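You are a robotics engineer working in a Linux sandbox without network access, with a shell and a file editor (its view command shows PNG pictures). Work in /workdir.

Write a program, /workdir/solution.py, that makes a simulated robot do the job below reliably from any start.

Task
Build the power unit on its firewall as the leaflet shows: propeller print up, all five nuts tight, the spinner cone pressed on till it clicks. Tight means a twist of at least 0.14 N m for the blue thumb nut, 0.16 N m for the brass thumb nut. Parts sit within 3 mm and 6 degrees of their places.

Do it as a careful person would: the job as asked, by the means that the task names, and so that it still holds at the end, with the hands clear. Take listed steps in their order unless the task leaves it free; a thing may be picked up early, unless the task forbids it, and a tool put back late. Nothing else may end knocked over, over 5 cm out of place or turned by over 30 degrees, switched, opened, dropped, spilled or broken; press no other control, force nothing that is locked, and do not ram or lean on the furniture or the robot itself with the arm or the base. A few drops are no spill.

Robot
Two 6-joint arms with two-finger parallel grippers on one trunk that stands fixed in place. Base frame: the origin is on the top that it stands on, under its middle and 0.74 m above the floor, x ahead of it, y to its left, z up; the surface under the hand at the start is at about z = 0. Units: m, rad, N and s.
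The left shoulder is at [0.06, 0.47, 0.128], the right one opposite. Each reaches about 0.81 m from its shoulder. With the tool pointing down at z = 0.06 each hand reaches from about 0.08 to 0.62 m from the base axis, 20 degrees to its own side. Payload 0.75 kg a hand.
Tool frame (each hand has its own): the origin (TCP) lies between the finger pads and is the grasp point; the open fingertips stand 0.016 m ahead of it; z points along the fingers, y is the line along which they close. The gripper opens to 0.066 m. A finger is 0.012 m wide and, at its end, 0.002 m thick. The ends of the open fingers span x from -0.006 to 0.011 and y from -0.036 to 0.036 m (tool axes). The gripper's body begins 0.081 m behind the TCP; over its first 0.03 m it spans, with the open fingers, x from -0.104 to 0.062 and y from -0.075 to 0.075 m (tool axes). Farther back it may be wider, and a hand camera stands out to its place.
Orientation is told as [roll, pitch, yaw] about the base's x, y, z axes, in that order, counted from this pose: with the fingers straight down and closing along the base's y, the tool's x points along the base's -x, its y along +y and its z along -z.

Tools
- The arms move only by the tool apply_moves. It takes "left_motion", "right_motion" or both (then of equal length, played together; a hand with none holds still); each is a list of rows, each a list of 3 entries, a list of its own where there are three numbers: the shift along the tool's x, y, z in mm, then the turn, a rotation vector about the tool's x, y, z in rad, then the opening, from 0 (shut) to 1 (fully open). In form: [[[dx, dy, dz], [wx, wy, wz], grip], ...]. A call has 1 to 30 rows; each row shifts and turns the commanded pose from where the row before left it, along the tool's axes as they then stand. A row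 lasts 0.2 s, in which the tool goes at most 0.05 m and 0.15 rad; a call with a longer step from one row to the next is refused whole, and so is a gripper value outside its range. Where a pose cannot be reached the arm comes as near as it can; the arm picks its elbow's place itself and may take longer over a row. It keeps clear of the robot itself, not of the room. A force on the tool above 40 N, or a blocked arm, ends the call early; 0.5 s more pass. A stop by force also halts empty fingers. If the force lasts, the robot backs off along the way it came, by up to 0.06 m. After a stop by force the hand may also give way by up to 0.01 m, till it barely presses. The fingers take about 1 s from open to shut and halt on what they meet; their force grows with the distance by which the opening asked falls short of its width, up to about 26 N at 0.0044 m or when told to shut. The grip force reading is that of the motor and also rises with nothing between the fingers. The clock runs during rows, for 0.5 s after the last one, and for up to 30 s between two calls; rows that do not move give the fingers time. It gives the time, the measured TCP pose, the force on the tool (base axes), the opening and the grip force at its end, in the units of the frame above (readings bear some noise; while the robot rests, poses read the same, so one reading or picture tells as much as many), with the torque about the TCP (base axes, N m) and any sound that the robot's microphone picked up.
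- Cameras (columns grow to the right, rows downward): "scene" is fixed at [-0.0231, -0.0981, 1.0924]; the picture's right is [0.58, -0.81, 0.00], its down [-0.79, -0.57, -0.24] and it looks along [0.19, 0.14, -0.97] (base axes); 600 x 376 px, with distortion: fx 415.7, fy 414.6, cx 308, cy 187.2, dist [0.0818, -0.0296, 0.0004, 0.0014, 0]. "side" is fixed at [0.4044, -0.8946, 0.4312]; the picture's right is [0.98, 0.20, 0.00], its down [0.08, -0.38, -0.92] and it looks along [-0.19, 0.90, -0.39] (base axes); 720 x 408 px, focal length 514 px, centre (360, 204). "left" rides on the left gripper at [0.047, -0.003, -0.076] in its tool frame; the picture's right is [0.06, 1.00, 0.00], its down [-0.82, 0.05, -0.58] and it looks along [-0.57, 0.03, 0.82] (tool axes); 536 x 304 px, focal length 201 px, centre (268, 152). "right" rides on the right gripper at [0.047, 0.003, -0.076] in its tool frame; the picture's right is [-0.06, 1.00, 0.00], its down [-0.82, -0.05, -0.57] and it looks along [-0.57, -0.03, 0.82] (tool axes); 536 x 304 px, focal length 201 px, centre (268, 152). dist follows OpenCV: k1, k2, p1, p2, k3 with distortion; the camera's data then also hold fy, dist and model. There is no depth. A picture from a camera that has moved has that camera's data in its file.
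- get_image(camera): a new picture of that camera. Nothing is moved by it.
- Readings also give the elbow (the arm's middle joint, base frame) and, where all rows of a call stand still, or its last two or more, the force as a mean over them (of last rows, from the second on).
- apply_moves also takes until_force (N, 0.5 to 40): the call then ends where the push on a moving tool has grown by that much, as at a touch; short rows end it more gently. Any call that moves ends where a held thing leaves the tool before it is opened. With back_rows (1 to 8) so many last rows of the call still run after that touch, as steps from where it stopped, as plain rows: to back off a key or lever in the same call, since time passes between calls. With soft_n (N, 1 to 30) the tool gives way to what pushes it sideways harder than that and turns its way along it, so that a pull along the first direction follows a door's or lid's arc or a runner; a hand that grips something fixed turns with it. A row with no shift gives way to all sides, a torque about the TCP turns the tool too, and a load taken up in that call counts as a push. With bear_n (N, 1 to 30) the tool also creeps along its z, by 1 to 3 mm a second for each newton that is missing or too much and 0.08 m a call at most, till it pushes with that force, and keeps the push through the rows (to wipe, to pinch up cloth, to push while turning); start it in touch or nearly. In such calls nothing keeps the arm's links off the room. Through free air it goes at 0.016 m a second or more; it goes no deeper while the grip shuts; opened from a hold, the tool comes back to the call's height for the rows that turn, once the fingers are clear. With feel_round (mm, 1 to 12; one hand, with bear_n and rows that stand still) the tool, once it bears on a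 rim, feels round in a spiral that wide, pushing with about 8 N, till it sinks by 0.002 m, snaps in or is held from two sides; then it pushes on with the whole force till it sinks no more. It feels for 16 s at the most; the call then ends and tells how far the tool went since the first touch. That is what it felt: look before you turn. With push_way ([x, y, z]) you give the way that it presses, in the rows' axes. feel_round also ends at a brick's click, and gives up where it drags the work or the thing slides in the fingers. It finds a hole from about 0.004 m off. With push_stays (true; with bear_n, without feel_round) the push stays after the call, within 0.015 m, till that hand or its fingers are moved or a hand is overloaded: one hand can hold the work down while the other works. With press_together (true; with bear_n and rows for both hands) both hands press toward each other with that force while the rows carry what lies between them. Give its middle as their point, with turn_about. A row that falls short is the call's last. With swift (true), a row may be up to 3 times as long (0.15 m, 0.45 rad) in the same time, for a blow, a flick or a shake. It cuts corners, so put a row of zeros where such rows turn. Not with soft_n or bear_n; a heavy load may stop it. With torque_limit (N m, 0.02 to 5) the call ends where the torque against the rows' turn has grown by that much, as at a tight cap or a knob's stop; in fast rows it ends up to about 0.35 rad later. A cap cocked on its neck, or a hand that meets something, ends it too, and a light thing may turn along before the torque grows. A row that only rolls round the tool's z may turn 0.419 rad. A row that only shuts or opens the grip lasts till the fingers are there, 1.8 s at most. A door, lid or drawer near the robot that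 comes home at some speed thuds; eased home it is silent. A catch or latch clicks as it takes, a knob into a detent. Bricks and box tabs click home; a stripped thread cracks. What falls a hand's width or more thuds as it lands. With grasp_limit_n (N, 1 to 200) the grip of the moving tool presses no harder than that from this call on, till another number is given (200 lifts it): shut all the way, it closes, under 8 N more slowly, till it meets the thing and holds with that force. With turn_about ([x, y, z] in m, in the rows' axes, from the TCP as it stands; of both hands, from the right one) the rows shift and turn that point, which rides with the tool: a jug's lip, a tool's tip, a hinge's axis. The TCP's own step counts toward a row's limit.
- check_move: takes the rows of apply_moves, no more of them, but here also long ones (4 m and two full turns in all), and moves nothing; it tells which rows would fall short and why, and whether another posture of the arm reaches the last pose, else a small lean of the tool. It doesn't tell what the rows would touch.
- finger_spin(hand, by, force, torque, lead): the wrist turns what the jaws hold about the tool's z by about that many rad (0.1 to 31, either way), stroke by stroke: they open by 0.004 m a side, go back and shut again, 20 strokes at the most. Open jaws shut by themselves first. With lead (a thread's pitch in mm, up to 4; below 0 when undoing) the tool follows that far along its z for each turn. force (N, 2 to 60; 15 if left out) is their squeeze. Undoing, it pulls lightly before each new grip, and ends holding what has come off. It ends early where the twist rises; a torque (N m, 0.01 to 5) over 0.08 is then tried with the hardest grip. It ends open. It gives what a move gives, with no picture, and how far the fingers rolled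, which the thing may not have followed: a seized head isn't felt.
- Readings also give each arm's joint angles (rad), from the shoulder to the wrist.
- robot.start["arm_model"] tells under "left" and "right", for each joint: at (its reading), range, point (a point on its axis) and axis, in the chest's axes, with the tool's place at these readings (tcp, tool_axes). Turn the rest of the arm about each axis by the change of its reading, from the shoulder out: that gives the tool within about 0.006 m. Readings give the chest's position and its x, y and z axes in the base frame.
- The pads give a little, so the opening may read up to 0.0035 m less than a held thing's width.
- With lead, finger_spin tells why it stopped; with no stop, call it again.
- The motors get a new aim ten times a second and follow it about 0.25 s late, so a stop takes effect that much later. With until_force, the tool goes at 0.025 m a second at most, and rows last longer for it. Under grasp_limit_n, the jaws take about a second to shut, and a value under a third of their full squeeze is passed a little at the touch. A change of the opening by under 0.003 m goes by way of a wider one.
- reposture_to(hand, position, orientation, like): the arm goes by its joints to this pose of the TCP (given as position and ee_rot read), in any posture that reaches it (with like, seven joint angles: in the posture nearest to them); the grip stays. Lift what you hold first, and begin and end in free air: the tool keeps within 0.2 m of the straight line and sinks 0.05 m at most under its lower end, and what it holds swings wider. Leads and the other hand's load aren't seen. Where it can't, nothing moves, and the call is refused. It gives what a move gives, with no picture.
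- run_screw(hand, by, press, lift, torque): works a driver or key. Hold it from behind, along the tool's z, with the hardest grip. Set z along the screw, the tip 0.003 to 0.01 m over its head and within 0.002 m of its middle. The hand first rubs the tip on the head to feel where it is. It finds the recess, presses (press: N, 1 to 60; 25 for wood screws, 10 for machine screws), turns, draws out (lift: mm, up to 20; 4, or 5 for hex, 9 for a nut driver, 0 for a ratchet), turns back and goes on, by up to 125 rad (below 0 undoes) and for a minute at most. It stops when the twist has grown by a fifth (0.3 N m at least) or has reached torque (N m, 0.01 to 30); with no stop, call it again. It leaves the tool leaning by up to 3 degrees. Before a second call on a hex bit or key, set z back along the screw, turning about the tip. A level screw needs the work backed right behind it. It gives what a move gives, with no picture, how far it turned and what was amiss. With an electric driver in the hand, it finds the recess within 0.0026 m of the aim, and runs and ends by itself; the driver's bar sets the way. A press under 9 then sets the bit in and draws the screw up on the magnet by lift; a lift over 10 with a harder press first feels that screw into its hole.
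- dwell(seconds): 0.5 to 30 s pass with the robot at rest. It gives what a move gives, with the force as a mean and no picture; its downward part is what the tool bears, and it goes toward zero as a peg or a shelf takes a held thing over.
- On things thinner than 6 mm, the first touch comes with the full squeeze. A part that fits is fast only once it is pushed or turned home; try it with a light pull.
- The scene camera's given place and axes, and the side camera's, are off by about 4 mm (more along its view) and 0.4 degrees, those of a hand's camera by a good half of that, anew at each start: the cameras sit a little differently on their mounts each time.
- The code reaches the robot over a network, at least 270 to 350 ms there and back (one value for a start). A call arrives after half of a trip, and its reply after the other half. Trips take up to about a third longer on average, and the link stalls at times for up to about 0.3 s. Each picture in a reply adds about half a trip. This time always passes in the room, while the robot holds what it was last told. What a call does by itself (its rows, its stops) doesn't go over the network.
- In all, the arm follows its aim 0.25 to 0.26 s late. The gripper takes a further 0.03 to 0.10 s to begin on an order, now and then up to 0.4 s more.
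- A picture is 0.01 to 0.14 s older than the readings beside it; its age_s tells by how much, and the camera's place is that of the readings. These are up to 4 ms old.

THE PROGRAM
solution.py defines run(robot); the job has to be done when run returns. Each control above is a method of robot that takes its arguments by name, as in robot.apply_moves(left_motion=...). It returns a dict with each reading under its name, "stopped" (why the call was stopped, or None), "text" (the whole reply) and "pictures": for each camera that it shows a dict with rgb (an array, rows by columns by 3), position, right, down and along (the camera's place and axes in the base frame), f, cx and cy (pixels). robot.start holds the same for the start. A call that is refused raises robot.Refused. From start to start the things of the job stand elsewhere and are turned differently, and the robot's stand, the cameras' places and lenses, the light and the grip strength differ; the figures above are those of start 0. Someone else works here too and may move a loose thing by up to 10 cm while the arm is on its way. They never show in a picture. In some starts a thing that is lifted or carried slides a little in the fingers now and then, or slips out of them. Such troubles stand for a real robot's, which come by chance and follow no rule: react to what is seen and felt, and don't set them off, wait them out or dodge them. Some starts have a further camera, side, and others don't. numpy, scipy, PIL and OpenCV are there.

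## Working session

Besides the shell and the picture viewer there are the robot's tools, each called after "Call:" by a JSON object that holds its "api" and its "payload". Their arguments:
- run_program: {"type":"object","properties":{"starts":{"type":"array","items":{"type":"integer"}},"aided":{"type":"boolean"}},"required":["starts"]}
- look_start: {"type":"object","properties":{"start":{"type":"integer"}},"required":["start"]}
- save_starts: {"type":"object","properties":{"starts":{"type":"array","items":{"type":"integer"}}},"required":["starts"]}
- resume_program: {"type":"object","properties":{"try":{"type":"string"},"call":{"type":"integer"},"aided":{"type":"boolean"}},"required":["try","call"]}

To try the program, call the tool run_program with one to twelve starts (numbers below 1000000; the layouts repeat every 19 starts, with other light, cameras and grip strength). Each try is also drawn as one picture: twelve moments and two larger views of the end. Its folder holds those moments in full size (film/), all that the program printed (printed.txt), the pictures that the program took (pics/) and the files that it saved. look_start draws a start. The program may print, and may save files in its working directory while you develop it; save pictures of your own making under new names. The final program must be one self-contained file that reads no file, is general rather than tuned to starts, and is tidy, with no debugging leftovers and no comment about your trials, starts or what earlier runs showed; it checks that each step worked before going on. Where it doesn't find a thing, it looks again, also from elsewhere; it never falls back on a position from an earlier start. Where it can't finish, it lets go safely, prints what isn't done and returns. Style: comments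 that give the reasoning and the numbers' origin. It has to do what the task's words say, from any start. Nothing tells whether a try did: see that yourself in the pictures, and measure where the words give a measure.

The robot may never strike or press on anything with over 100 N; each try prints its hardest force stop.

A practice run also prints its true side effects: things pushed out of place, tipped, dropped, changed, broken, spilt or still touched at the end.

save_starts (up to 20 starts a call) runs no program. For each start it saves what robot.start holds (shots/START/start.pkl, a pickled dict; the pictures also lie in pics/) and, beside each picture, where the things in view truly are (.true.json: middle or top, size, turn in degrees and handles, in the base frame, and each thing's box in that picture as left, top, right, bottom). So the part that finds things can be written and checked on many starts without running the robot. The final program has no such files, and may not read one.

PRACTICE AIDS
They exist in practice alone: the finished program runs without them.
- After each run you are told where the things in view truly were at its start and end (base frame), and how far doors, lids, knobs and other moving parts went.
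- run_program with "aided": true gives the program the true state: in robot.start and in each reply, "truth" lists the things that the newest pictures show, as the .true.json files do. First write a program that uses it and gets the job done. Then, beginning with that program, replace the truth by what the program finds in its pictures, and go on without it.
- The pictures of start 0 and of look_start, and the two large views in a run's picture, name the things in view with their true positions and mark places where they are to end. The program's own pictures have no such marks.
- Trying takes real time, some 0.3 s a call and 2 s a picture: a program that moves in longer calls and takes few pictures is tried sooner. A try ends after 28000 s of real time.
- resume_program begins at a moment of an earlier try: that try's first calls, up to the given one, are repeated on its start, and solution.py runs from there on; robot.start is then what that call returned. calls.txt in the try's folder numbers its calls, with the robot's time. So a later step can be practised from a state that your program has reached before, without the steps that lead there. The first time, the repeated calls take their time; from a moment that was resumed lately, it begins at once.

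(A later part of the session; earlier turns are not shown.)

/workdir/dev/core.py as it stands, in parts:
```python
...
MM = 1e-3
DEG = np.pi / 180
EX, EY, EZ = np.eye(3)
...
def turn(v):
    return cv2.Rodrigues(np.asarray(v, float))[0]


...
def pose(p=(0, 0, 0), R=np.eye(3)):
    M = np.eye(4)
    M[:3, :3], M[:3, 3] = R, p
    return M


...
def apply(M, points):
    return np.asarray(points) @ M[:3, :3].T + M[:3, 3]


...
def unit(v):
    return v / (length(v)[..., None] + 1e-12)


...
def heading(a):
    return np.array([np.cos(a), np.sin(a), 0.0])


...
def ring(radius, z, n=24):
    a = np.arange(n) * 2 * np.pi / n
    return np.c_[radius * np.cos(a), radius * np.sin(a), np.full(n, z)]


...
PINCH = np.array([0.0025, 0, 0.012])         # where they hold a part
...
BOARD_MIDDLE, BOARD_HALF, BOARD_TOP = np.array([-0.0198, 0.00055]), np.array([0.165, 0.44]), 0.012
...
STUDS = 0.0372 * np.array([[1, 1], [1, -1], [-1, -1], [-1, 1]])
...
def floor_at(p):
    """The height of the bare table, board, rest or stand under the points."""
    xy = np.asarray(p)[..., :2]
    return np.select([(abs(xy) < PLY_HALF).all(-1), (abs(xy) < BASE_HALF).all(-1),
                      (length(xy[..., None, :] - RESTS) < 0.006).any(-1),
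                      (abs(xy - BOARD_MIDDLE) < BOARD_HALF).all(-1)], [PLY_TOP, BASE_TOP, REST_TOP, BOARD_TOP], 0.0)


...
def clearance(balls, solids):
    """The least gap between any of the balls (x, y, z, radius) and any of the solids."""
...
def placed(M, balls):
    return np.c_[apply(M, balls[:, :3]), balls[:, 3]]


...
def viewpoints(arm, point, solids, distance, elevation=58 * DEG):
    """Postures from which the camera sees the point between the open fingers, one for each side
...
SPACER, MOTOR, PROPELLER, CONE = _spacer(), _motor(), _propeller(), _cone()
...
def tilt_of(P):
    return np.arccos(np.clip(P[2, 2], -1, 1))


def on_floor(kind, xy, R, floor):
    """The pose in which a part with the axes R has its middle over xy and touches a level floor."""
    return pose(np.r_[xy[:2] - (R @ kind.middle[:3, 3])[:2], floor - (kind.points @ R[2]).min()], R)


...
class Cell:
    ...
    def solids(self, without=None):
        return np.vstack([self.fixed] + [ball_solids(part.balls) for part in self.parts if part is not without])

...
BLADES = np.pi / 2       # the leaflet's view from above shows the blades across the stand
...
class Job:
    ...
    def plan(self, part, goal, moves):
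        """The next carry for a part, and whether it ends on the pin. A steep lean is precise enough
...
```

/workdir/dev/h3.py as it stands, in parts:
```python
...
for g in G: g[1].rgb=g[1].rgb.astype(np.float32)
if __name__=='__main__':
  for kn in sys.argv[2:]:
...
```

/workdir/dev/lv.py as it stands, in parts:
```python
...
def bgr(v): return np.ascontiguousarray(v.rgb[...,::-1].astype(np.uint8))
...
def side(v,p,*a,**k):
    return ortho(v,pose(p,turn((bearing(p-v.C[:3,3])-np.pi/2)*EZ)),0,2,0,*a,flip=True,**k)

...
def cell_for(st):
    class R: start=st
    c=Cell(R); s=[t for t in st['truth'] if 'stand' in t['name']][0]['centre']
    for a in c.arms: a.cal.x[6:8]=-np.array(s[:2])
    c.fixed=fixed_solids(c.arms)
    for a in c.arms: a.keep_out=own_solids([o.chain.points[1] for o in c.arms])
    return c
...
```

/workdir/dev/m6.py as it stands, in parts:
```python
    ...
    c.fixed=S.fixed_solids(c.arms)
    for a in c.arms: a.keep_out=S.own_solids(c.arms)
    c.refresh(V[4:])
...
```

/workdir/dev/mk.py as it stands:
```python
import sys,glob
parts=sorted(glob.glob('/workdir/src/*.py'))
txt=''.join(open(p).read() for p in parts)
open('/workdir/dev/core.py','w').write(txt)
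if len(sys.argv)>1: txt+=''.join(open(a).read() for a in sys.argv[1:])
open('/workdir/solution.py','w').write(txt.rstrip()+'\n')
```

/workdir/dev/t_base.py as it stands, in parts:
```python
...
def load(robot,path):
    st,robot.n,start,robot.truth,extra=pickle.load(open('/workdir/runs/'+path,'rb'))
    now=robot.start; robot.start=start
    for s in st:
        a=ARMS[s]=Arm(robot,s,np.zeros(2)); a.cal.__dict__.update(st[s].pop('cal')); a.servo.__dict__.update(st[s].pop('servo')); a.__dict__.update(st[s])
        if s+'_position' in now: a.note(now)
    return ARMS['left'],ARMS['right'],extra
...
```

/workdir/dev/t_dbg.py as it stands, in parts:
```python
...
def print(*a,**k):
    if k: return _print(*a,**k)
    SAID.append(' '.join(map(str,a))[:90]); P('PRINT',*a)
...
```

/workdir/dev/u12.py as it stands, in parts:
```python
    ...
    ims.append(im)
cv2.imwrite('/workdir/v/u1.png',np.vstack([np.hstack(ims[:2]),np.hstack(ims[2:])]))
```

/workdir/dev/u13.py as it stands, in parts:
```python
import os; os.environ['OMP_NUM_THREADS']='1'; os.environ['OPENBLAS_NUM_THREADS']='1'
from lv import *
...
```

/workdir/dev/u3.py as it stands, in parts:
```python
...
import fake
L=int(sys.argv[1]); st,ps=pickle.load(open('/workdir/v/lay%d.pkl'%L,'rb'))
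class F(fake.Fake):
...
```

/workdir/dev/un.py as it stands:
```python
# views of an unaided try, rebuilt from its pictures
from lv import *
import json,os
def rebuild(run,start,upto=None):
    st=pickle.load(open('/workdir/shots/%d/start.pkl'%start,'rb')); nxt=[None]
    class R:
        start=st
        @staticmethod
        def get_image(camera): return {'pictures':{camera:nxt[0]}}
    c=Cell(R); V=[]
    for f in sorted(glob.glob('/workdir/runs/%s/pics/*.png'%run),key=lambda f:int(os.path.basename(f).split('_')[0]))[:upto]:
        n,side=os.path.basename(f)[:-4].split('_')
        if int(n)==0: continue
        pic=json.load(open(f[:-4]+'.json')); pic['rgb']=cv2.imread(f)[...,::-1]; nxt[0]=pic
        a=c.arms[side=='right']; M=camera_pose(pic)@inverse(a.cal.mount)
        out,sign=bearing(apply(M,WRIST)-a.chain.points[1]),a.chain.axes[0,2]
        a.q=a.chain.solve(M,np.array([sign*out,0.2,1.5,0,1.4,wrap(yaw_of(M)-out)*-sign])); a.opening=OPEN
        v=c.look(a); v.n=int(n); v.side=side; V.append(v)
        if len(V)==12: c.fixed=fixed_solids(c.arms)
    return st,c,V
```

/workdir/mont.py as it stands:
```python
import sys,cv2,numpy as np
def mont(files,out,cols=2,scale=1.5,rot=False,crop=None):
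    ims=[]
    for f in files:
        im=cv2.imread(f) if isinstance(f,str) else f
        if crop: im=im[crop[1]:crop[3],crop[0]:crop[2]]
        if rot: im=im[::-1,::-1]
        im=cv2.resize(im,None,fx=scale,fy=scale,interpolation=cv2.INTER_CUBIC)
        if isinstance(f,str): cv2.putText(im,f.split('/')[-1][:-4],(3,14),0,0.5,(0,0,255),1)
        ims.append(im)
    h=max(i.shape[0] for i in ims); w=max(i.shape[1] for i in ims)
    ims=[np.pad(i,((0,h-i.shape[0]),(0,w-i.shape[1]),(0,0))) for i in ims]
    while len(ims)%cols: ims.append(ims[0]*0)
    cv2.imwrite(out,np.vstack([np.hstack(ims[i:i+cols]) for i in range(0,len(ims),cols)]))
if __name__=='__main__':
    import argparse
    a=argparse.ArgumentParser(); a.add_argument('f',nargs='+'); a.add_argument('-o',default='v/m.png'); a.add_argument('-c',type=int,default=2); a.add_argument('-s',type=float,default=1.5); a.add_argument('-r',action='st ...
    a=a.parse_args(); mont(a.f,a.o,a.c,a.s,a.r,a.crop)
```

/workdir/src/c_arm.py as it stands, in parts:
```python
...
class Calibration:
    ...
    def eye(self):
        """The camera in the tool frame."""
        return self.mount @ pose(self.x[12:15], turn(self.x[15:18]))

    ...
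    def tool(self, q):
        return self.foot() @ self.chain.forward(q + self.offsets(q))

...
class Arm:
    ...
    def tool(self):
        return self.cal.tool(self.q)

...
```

```bash
cd /workdir && cat > dev/u14.py <<'E'
from un import *
run,start=sys.argv[1],int(sys.argv[2])
st,c,V=rebuild(run,start)
pickle.dump((st,V[-70:],[a.cal.x for a in c.arms]),open('/workdir/v/u%d.pkl'%start,'wb'))
ims=[]
for v in V[-60:]:
    im=bgr(v)[20:220,168:368].copy(); t=apply(v.tool,PINCH); cv2.putText(im,'%d %s %.0f'%(v.n,v.side[0],np.arccos(-v.tool[2,2])/DEG),(2,12),0,0.45,(0,0,255),1); cv2.putText(im,'%d %d %d'%tuple(t/MM),(2,195),0,0.45,(0,255,255),1); ims.append(im)
cv2.imwrite('/workdir/v/u1.png',np.vstack([np.hstack(ims[i:i+10]) for i in range(0,len(ims),10)]))
E
cd dev; timeout 570 python3 u14.py 029_start241 241
```

```text
(no output)
```

View /workdir/v/u1.png

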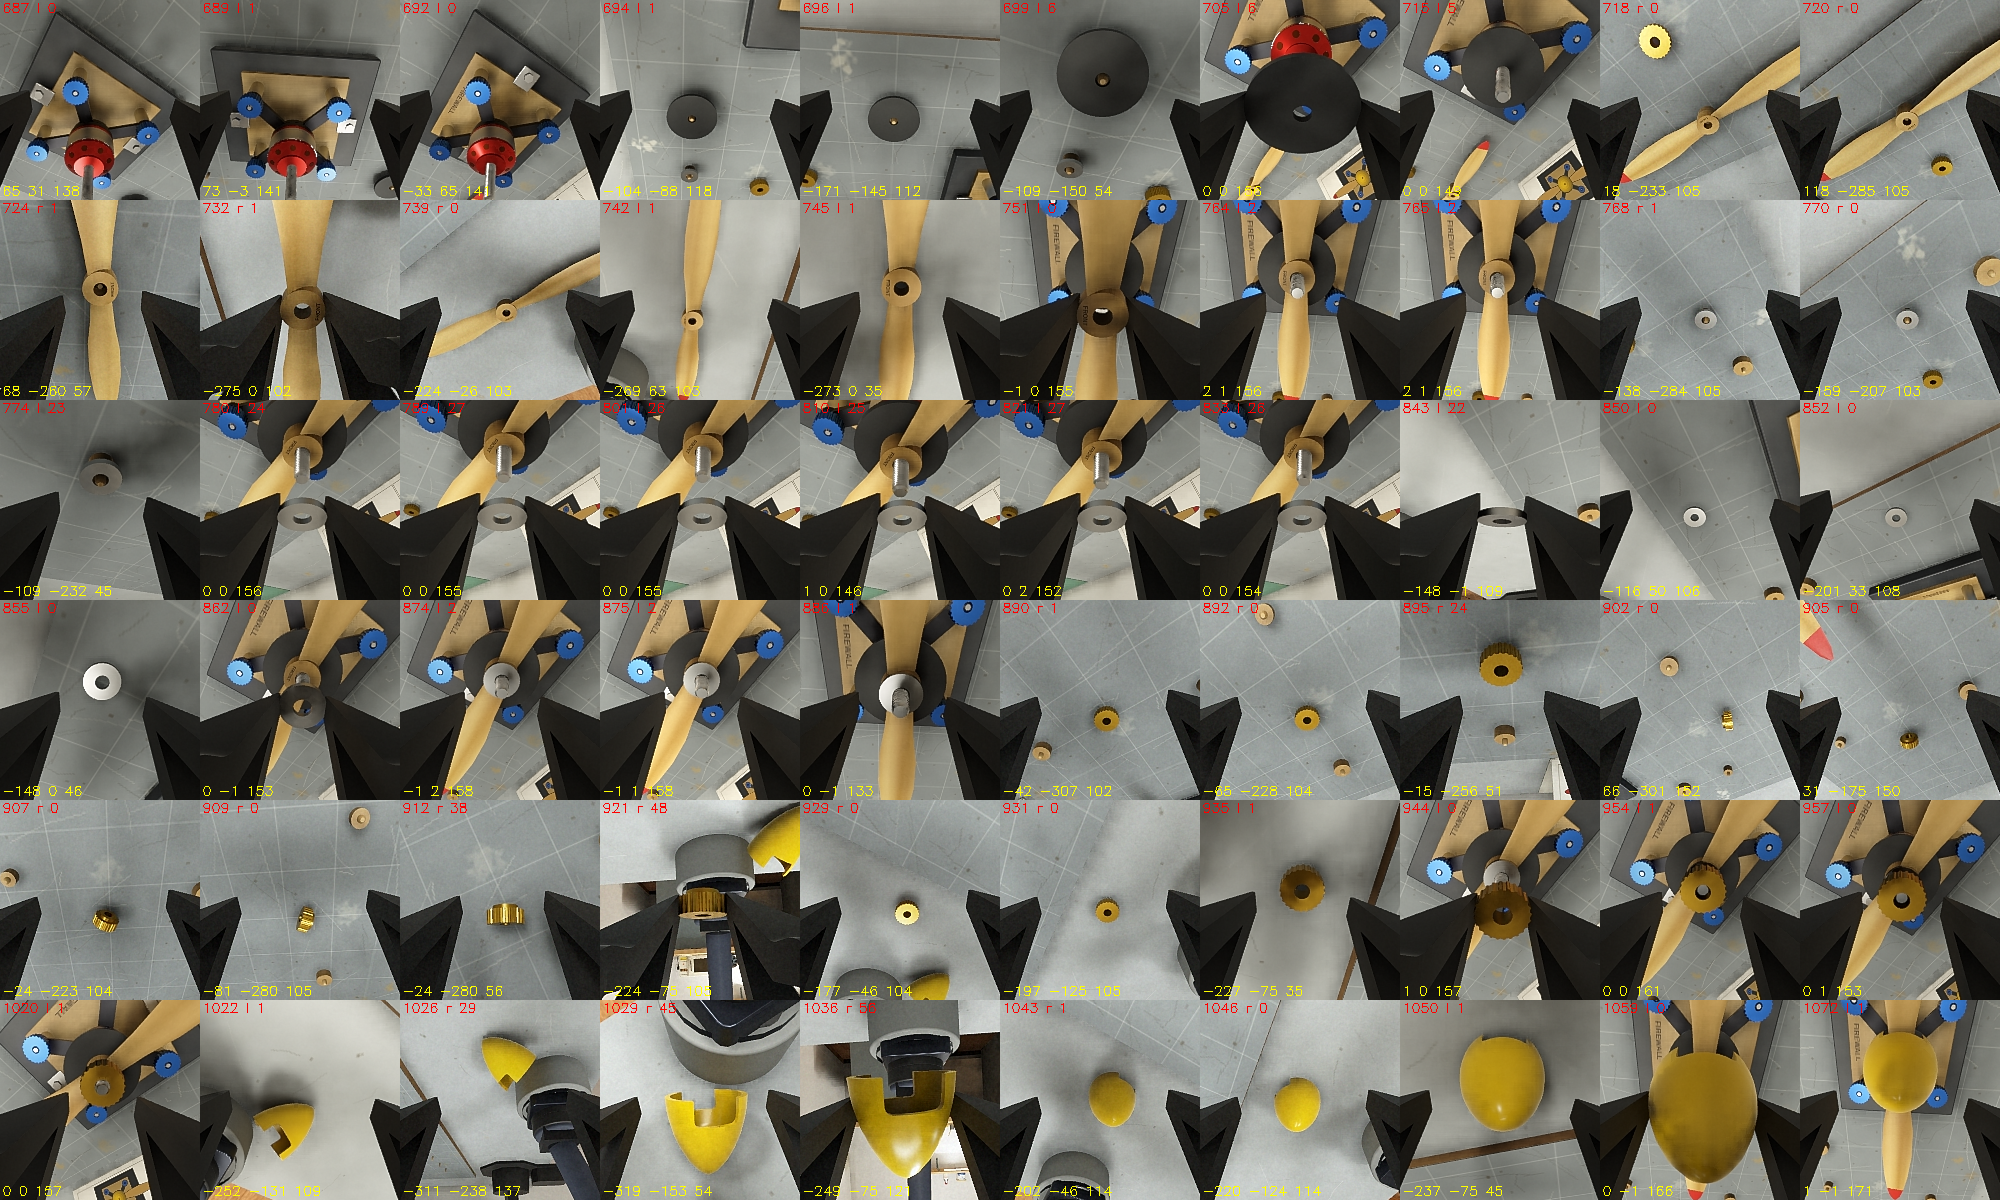

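```bash
cd /workdir && python3 dev/mk.py && cat dev/dryall.sh && tail -5 runs/029_start252/calls.txt && sed -i 's/own_solids(c.arms)/own_solids([o.chain.points[1] for o in c.arms])/' dev/*.py; (timeout 500 python3 dev/dry.py 13 & timeout 500 python3 dev/dry.py 10; wait)
```

```text
cd /workdir; seq 0 18 | xargs -P2 -I{} sh -c 'timeout 280 python3 dev/dry.py {} 2>&1 | tail -4 | cut -c1-170'
130 406.5 s get_image
131 412.8 s apply_moves
132 419.5 s apply_moves
133 419.8 s get_image
134 437.2 s apply_moves
The power unit is built.
13 time 1652 calls 735 pics 136 cpu 26 ['space 318', 'motor 362', 'blue  1040', 'backp 1080', 'prope 1272', 'washe 1377', 'brass 1545', 'cone 1647']
The power unit is built.
10 time 1570 calls 696 pics 124 cpu 27 ['space 332', 'motor 372', 'blue  1032', 'backp 1075', 'prope 1181', 'washe 1288', 'brass 1458', 'cone 1566']
```

Call:
{"api": "resume_program", "payload": {"try": "029_start252", "call": 134, "aided": false}}

```text
start 252: the program crashed; ended at 437 s after 0 calls; force stops 0; side effects: none; picture: runs/031_start252/film.png
truly, at the start (base frame, m): motor spacer middle [0.433, 0.403, 0.007], turned 180.0 degrees; motor spacer middle [0.257, -0.104, 0.025], turned -163.0 degrees; motor spacer middle [0.178, -0.119, 0.006], turned 90.0 degrees; motor spacer middle [0.201, 0.054, 0.025], turned -71.0 degrees; electric motor middle [0.382, 0.151, 0.051], turned 133.0 degrees; spinner backplate middle [0.267, -0.21, 0.024], turned -90.0 degrees; wooden propeller middle [0.447, -0.32, 0.028], turned -84.0 degrees; propeller washer middle [0.267, -0.295, 0.024], turned -90.0 degrees; blue thumb nut middle [0.195, 0.146, 0.018], turned -119.0 degrees; blue thumb nut middle [0.26, -0.069, 0.018], turned -141.0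 degrees; blue thumb nut middle [0.511, 0.274, 0.018], turned -19.0 degrees; blue thumb nut middle [0.303, 0.051, 0.018], turned -108.0 degrees; brass thumb nut middle [0.322, -0.39, 0.018], turned -31.0 degrees; spinner cone middle [0.045, -0.302, 0.019], turned -35.0 degrees; firewall stand middle [0.377, -0.06, 0.044], turned -90.0 degrees; power unit project board middle [0.357, -0.06, 0.014], turned -90.0 degrees
truly, at the end (base frame, m): motor spacer middle [0.063, 0.034, 0.013], turned 136.0 degrees; motor spacer middle [0.257, -0.104, 0.025], turned -163.0 degrees; motor spacer middle [0.178, -0.119, 0.006], turned 90.0 degrees; motor spacer middle [0.201, 0.054, 0.025], turned -71.0 degrees; electric motor middle [0.382, 0.151, 0.051], turned 133.0 degrees; spinner backplate middle [0.267, -0.21, 0.024], turned -90.0 degrees; wooden propeller middle [0.447, -0.32, 0.028], turned -84.0 degrees; propeller washer middle [0.267, -0.295, 0.024], turned -90.0 degrees; blue thumb nut middle [0.195, 0.146, 0.018], turned -119.0 degrees; blue thumb nut middle [0.26, -0.069, 0.018], turned -141.0 degrees; blue thumb nut middle [0.511, 0.274, 0.018], turned -19.0 degrees; blue thumb nut middle [0.303, 0.051, 0.018], turned -108.0 degrees; brass thumb nut middle [0.322, -0.39, 0.018], turned -31.0 degrees; spinner cone middle [0.045, -0.302, 0.019], turned -35.0 degrees; firewall stand middle [0.377, -0.06, 0.044], turned -90.0 degrees; power unit project board middle [0.357, -0.06, 0.014], turned -90.0 degrees
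Traceback (most recent call last):
  File "solution.py", line 2168, in run
    job = Job(robot)
  File "solution.py", line 1777, in __init__
    self.cell = Cell(robot)
                ~~~~^^^^^^^
  File "solution.py", line 1336, in __init__
    self.arms = [Arm(robot, side, self.STAND_GUESS) for side in ("left", "right")]
                 ~~~^^^^^^^^^^^^^^^^^^^^^^^^^^^^^^^
  File "solution.py", line 389, in __init__
    mount = inverse(read_pose(robot.start, side)) @ camera_pose(robot.start["pictures"][side])
                                                                ~~~~~~~~~~~~~~~~~~~~~~~^^^^^^
KeyError: 'left'
```

```bash
cd /workdir && cat > dev/t_res.py <<'E'
_run=run
def run(robot):
    robot.start.setdefault('pictures',{})
    for side in ('left','right'): robot.start['pictures'][side]=robot.get_image(camera=side)['pictures'][side]
    global LEAFLET
    LEAFLET=LEAFLET[:1]
    _run(robot)
E
python3 dev/mk.py dev/t_res.py
```

```text
(no output)
```

Call:
{"api": "resume_program", "payload": {"try": "029_start252", "call": 134, "aided": false}}

```text
start 252: the program ran to its end; ended at 1023 s after 251 calls; force stops 0; side effects: none; picture: runs/032_start252/film.png
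truly, at the start (base frame, m): motor spacer middle [0.433, 0.403, 0.007], turned 180.0 degrees; motor spacer middle [0.257, -0.104, 0.025], turned -163.0 degrees; motor spacer middle [0.178, -0.119, 0.006], turned 90.0 degrees; motor spacer middle [0.201, 0.054, 0.025], turned -71.0 degrees; electric motor middle [0.382, 0.151, 0.051], turned 133.0 degrees; spinner backplate middle [0.267, -0.21, 0.024], turned -90.0 degrees; wooden propeller middle [0.447, -0.32, 0.028], turned -84.0 degrees; propeller washer middle [0.267, -0.295, 0.024], turned -90.0 degrees; blue thumb nut middle [0.195, 0.146, 0.018], turned -119.0 degrees; blue thumb nut middle [0.26, -0.069, 0.018], turned -141.0 degrees; blue thumb nut middle [0.511, 0.274, 0.018], turned -19.0 degrees; blue thumb nut middle [0.303, 0.051, 0.018], turned -108.0 degrees; brass thumb nut middle [0.322, -0.39, 0.018], turned -31.0 degrees; spinner cone middle [0.045, -0.302, 0.019], turned -35.0 degrees; firewall stand middle [0.377, -0.06, 0.044], turned -90.0 degrees; power unit project board middle [0.357, -0.06, 0.014], turned -90.0 degrees
truly, at the end (base frame, m): motor spacer middle [0.34, -0.022, 0.047], turned -107.0 degrees; motor spacer middle [0.414, -0.097, 0.047], turned 180.0 degrees; motor spacer middle [0.34, -0.097, 0.047], turned 138.0 degrees; motor spacer middle [0.414, -0.022, 0.047], turned -83.0 degrees; electric motor middle [0.382, 0.151, 0.051], turned 133.0 degrees; spinner backplate middle [0.267, -0.21, 0.024], turned -90.0 degrees; wooden propeller middle [0.447, -0.32, 0.028], turned -84.0 degrees; propeller washer middle [0.267, -0.295, 0.024], turned -90.0 degrees; blue thumb nut middle [0.195, 0.146, 0.018], turned -119.0 degrees; blue thumb nut middle [0.26, -0.069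, 0.018], turned -141.0 degrees; blue thumb nut middle [0.511, 0.274, 0.018], turned -19.0 degrees; blue thumb nut middle [0.303, 0.051, 0.018], turned -108.0 degrees; brass thumb nut middle [0.322, -0.39, 0.018], turned -31.0 degrees; spinner cone middle [0.045, -0.302, 0.019], turned -35.0 degrees; firewall stand middle [0.377, -0.06, 0.044], turned -90.0 degrees; power unit project board middle [0.357, -0.06, 0.014], turned -90.0 degrees
The power unit is built.
```

```bash
cd /workdir && python3 dev/mk.py && cat > dev/u15.py <<'E'
import os; os.environ['OMP_NUM_THREADS']='1'; os.environ['OPENBLAS_NUM_THREADS']='1'
from lv import *
import multiprocessing as mp,time
def trial(seed):
    rng=np.random.default_rng(seed); L=seed%19
    st,ps=pickle.load(open('/workdir/v/lay%d.pkl'%L,'rb')); c=cell_for(st)
    for p,(n,P) in zip(c.parts,ps): p.pose=P.copy()
    step=LEAFLET[rng.choice(8,p=np.array([2,2,2,1,1,1,1.5,2])/12.5)]; kind=step.kind
    for s in LEAFLET[:LEAFLET.index(step)]:
        for p,xy in zip([p for p in c.parts if p.kind is s.kind],STUDS if s.kind.count==4 else [(0,0)]):
            p.pose,p.fitted=pose([*xy,s.seat or s.foot],turn((BLADES if s.kind is PROPELLER else 0)*EZ)),True
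    part=[p for p in c.parts if p.kind is kind][rng.integers(kind.count)]
    P0=part.pose; m0=part.middle
    if not 3*DEG<tilt_of(P0) or kind.resting and min(abs(tilt_of(P0)/DEG-r) for r in kind.resting)<5: R=P0[:3,:3]
    else: R=np.eye(3)
    for _ in range(100):
        xy=m0[:2]+rng.uniform(0.05,0.1)*heading(rng.uniform(0,7))[:2]
        P=on_floor(kind,xy,R,float(floor_at(xy)))
        fl=floor_at(np.r_[xy,0]+ring(min(kind.radius,0.05)*0.8,0,8))
        if np.ptp(fl)==0 and fl[0]<=BOARD_TOP and clearance(placed(P,kind.balls),c.solids(part)[2:])>0.008 and xy[0]+st['truth'][-2]['centre'][0]>-0.05: break
    else: return None
    part.pose=P
    job=Job.__new__(Job); job.cell=c
    stud=STUDS[rng.integers(4)] if kind.count==4 else (0,0)
    goal=pose([*stud,step.foot],turn((BLADES if kind in(PROPELLER,CONE) else 0)*EZ))
    s=[t for t in st['truth'] if 'stand' in t['name']][0]['centre']
    where=(seed,L,kind.name,(part.middle+np.r_[s[:2],0]).round(3).tolist(),round(tilt_of(P)/DEG))
    sees=sum(len(viewpoints(a,part.middle,c.solids(part),0.2)) for a in c.arms)
    for moves in range(6):
        try: carry,final=job.plan(part,goal,moves)
        except Trouble as t: return where+('FAIL',moves,sees)
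        if final: return where+('ok',moves,sees)
        Pn=carry.goal; t=tilt_of(Pn); rest=min([0,*kind.resting],key=lambda r:abs(r*DEG-t))*DEG
        part.pose=Pn; part.pose=on_floor(kind,part.middle,turn(unit(np.cross(EZ,Pn[:3,2]))*(rest-t))@Pn[:3,:3],float(floor_at(Pn[:3,3])))
    return where+('LOOP',6,sees)
if __name__=='__main__':
    t0=time.time(); n=0; import collections; cnt=collections.Counter()
    with mp.Pool(2) as pool:
        for r in pool.imap_unordered(trial,range(int(sys.argv[1]),100000)):
            if r:
                n+=1; cnt[r[2],r[5]]+=1
                if r[5]!='ok' or r[7]<2 or r[6]>2: print(r,flush=True)
            if time.time()-t0>float(sys.argv[2]): break
    print(n,sorted(cnt.items()))
E
cd dev; timeout 570 python3 u15.py 0 480
```

```text
(119, 5, 'cone', [0.01, -0.339, 0.019], 116, 'FAIL', 0, 8)
(365, 4, 'brass nut', [0.186, -0.483, 0.006], 0, 'FAIL', 0, 6)
(854, 18, 'brass nut', [0.174, -0.416, 0.006], 0, 'FAIL', 0, 6)
1042 [(('backplate', 'ok'), 84), (('blue nut', 'ok'), 171), (('brass nut', 'FAIL'), 2), (('brass nut', 'ok'), 122), (('cone', 'FAIL'), 1), (('cone', 'ok'), 166), (('motor', 'ok'), 166), (('propeller', 'ok'), 90), (('spacer', 'ok'), 150), (('washer', 'ok'), 90)]
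```

```bash
cd /workdir && python3 dev/mk.py && tail -12 solution.py && cp solution.py sol_033.py && rm -rf src_033 && cp -r src src_033
```

```text
                print(f"{trouble}; trying again")


def run(robot):
    job = Job(robot)
    try:
        job.build()
    except (Trouble, Hopeless) as trouble:
        print(f"Stopped: {trouble}.")
    job.leave()
    left = [step.kind.name for step in LEAFLET if step not in job.done]
    print("Not done: " + ", ".join(left) + "." if left else "The power unit is built.")
```

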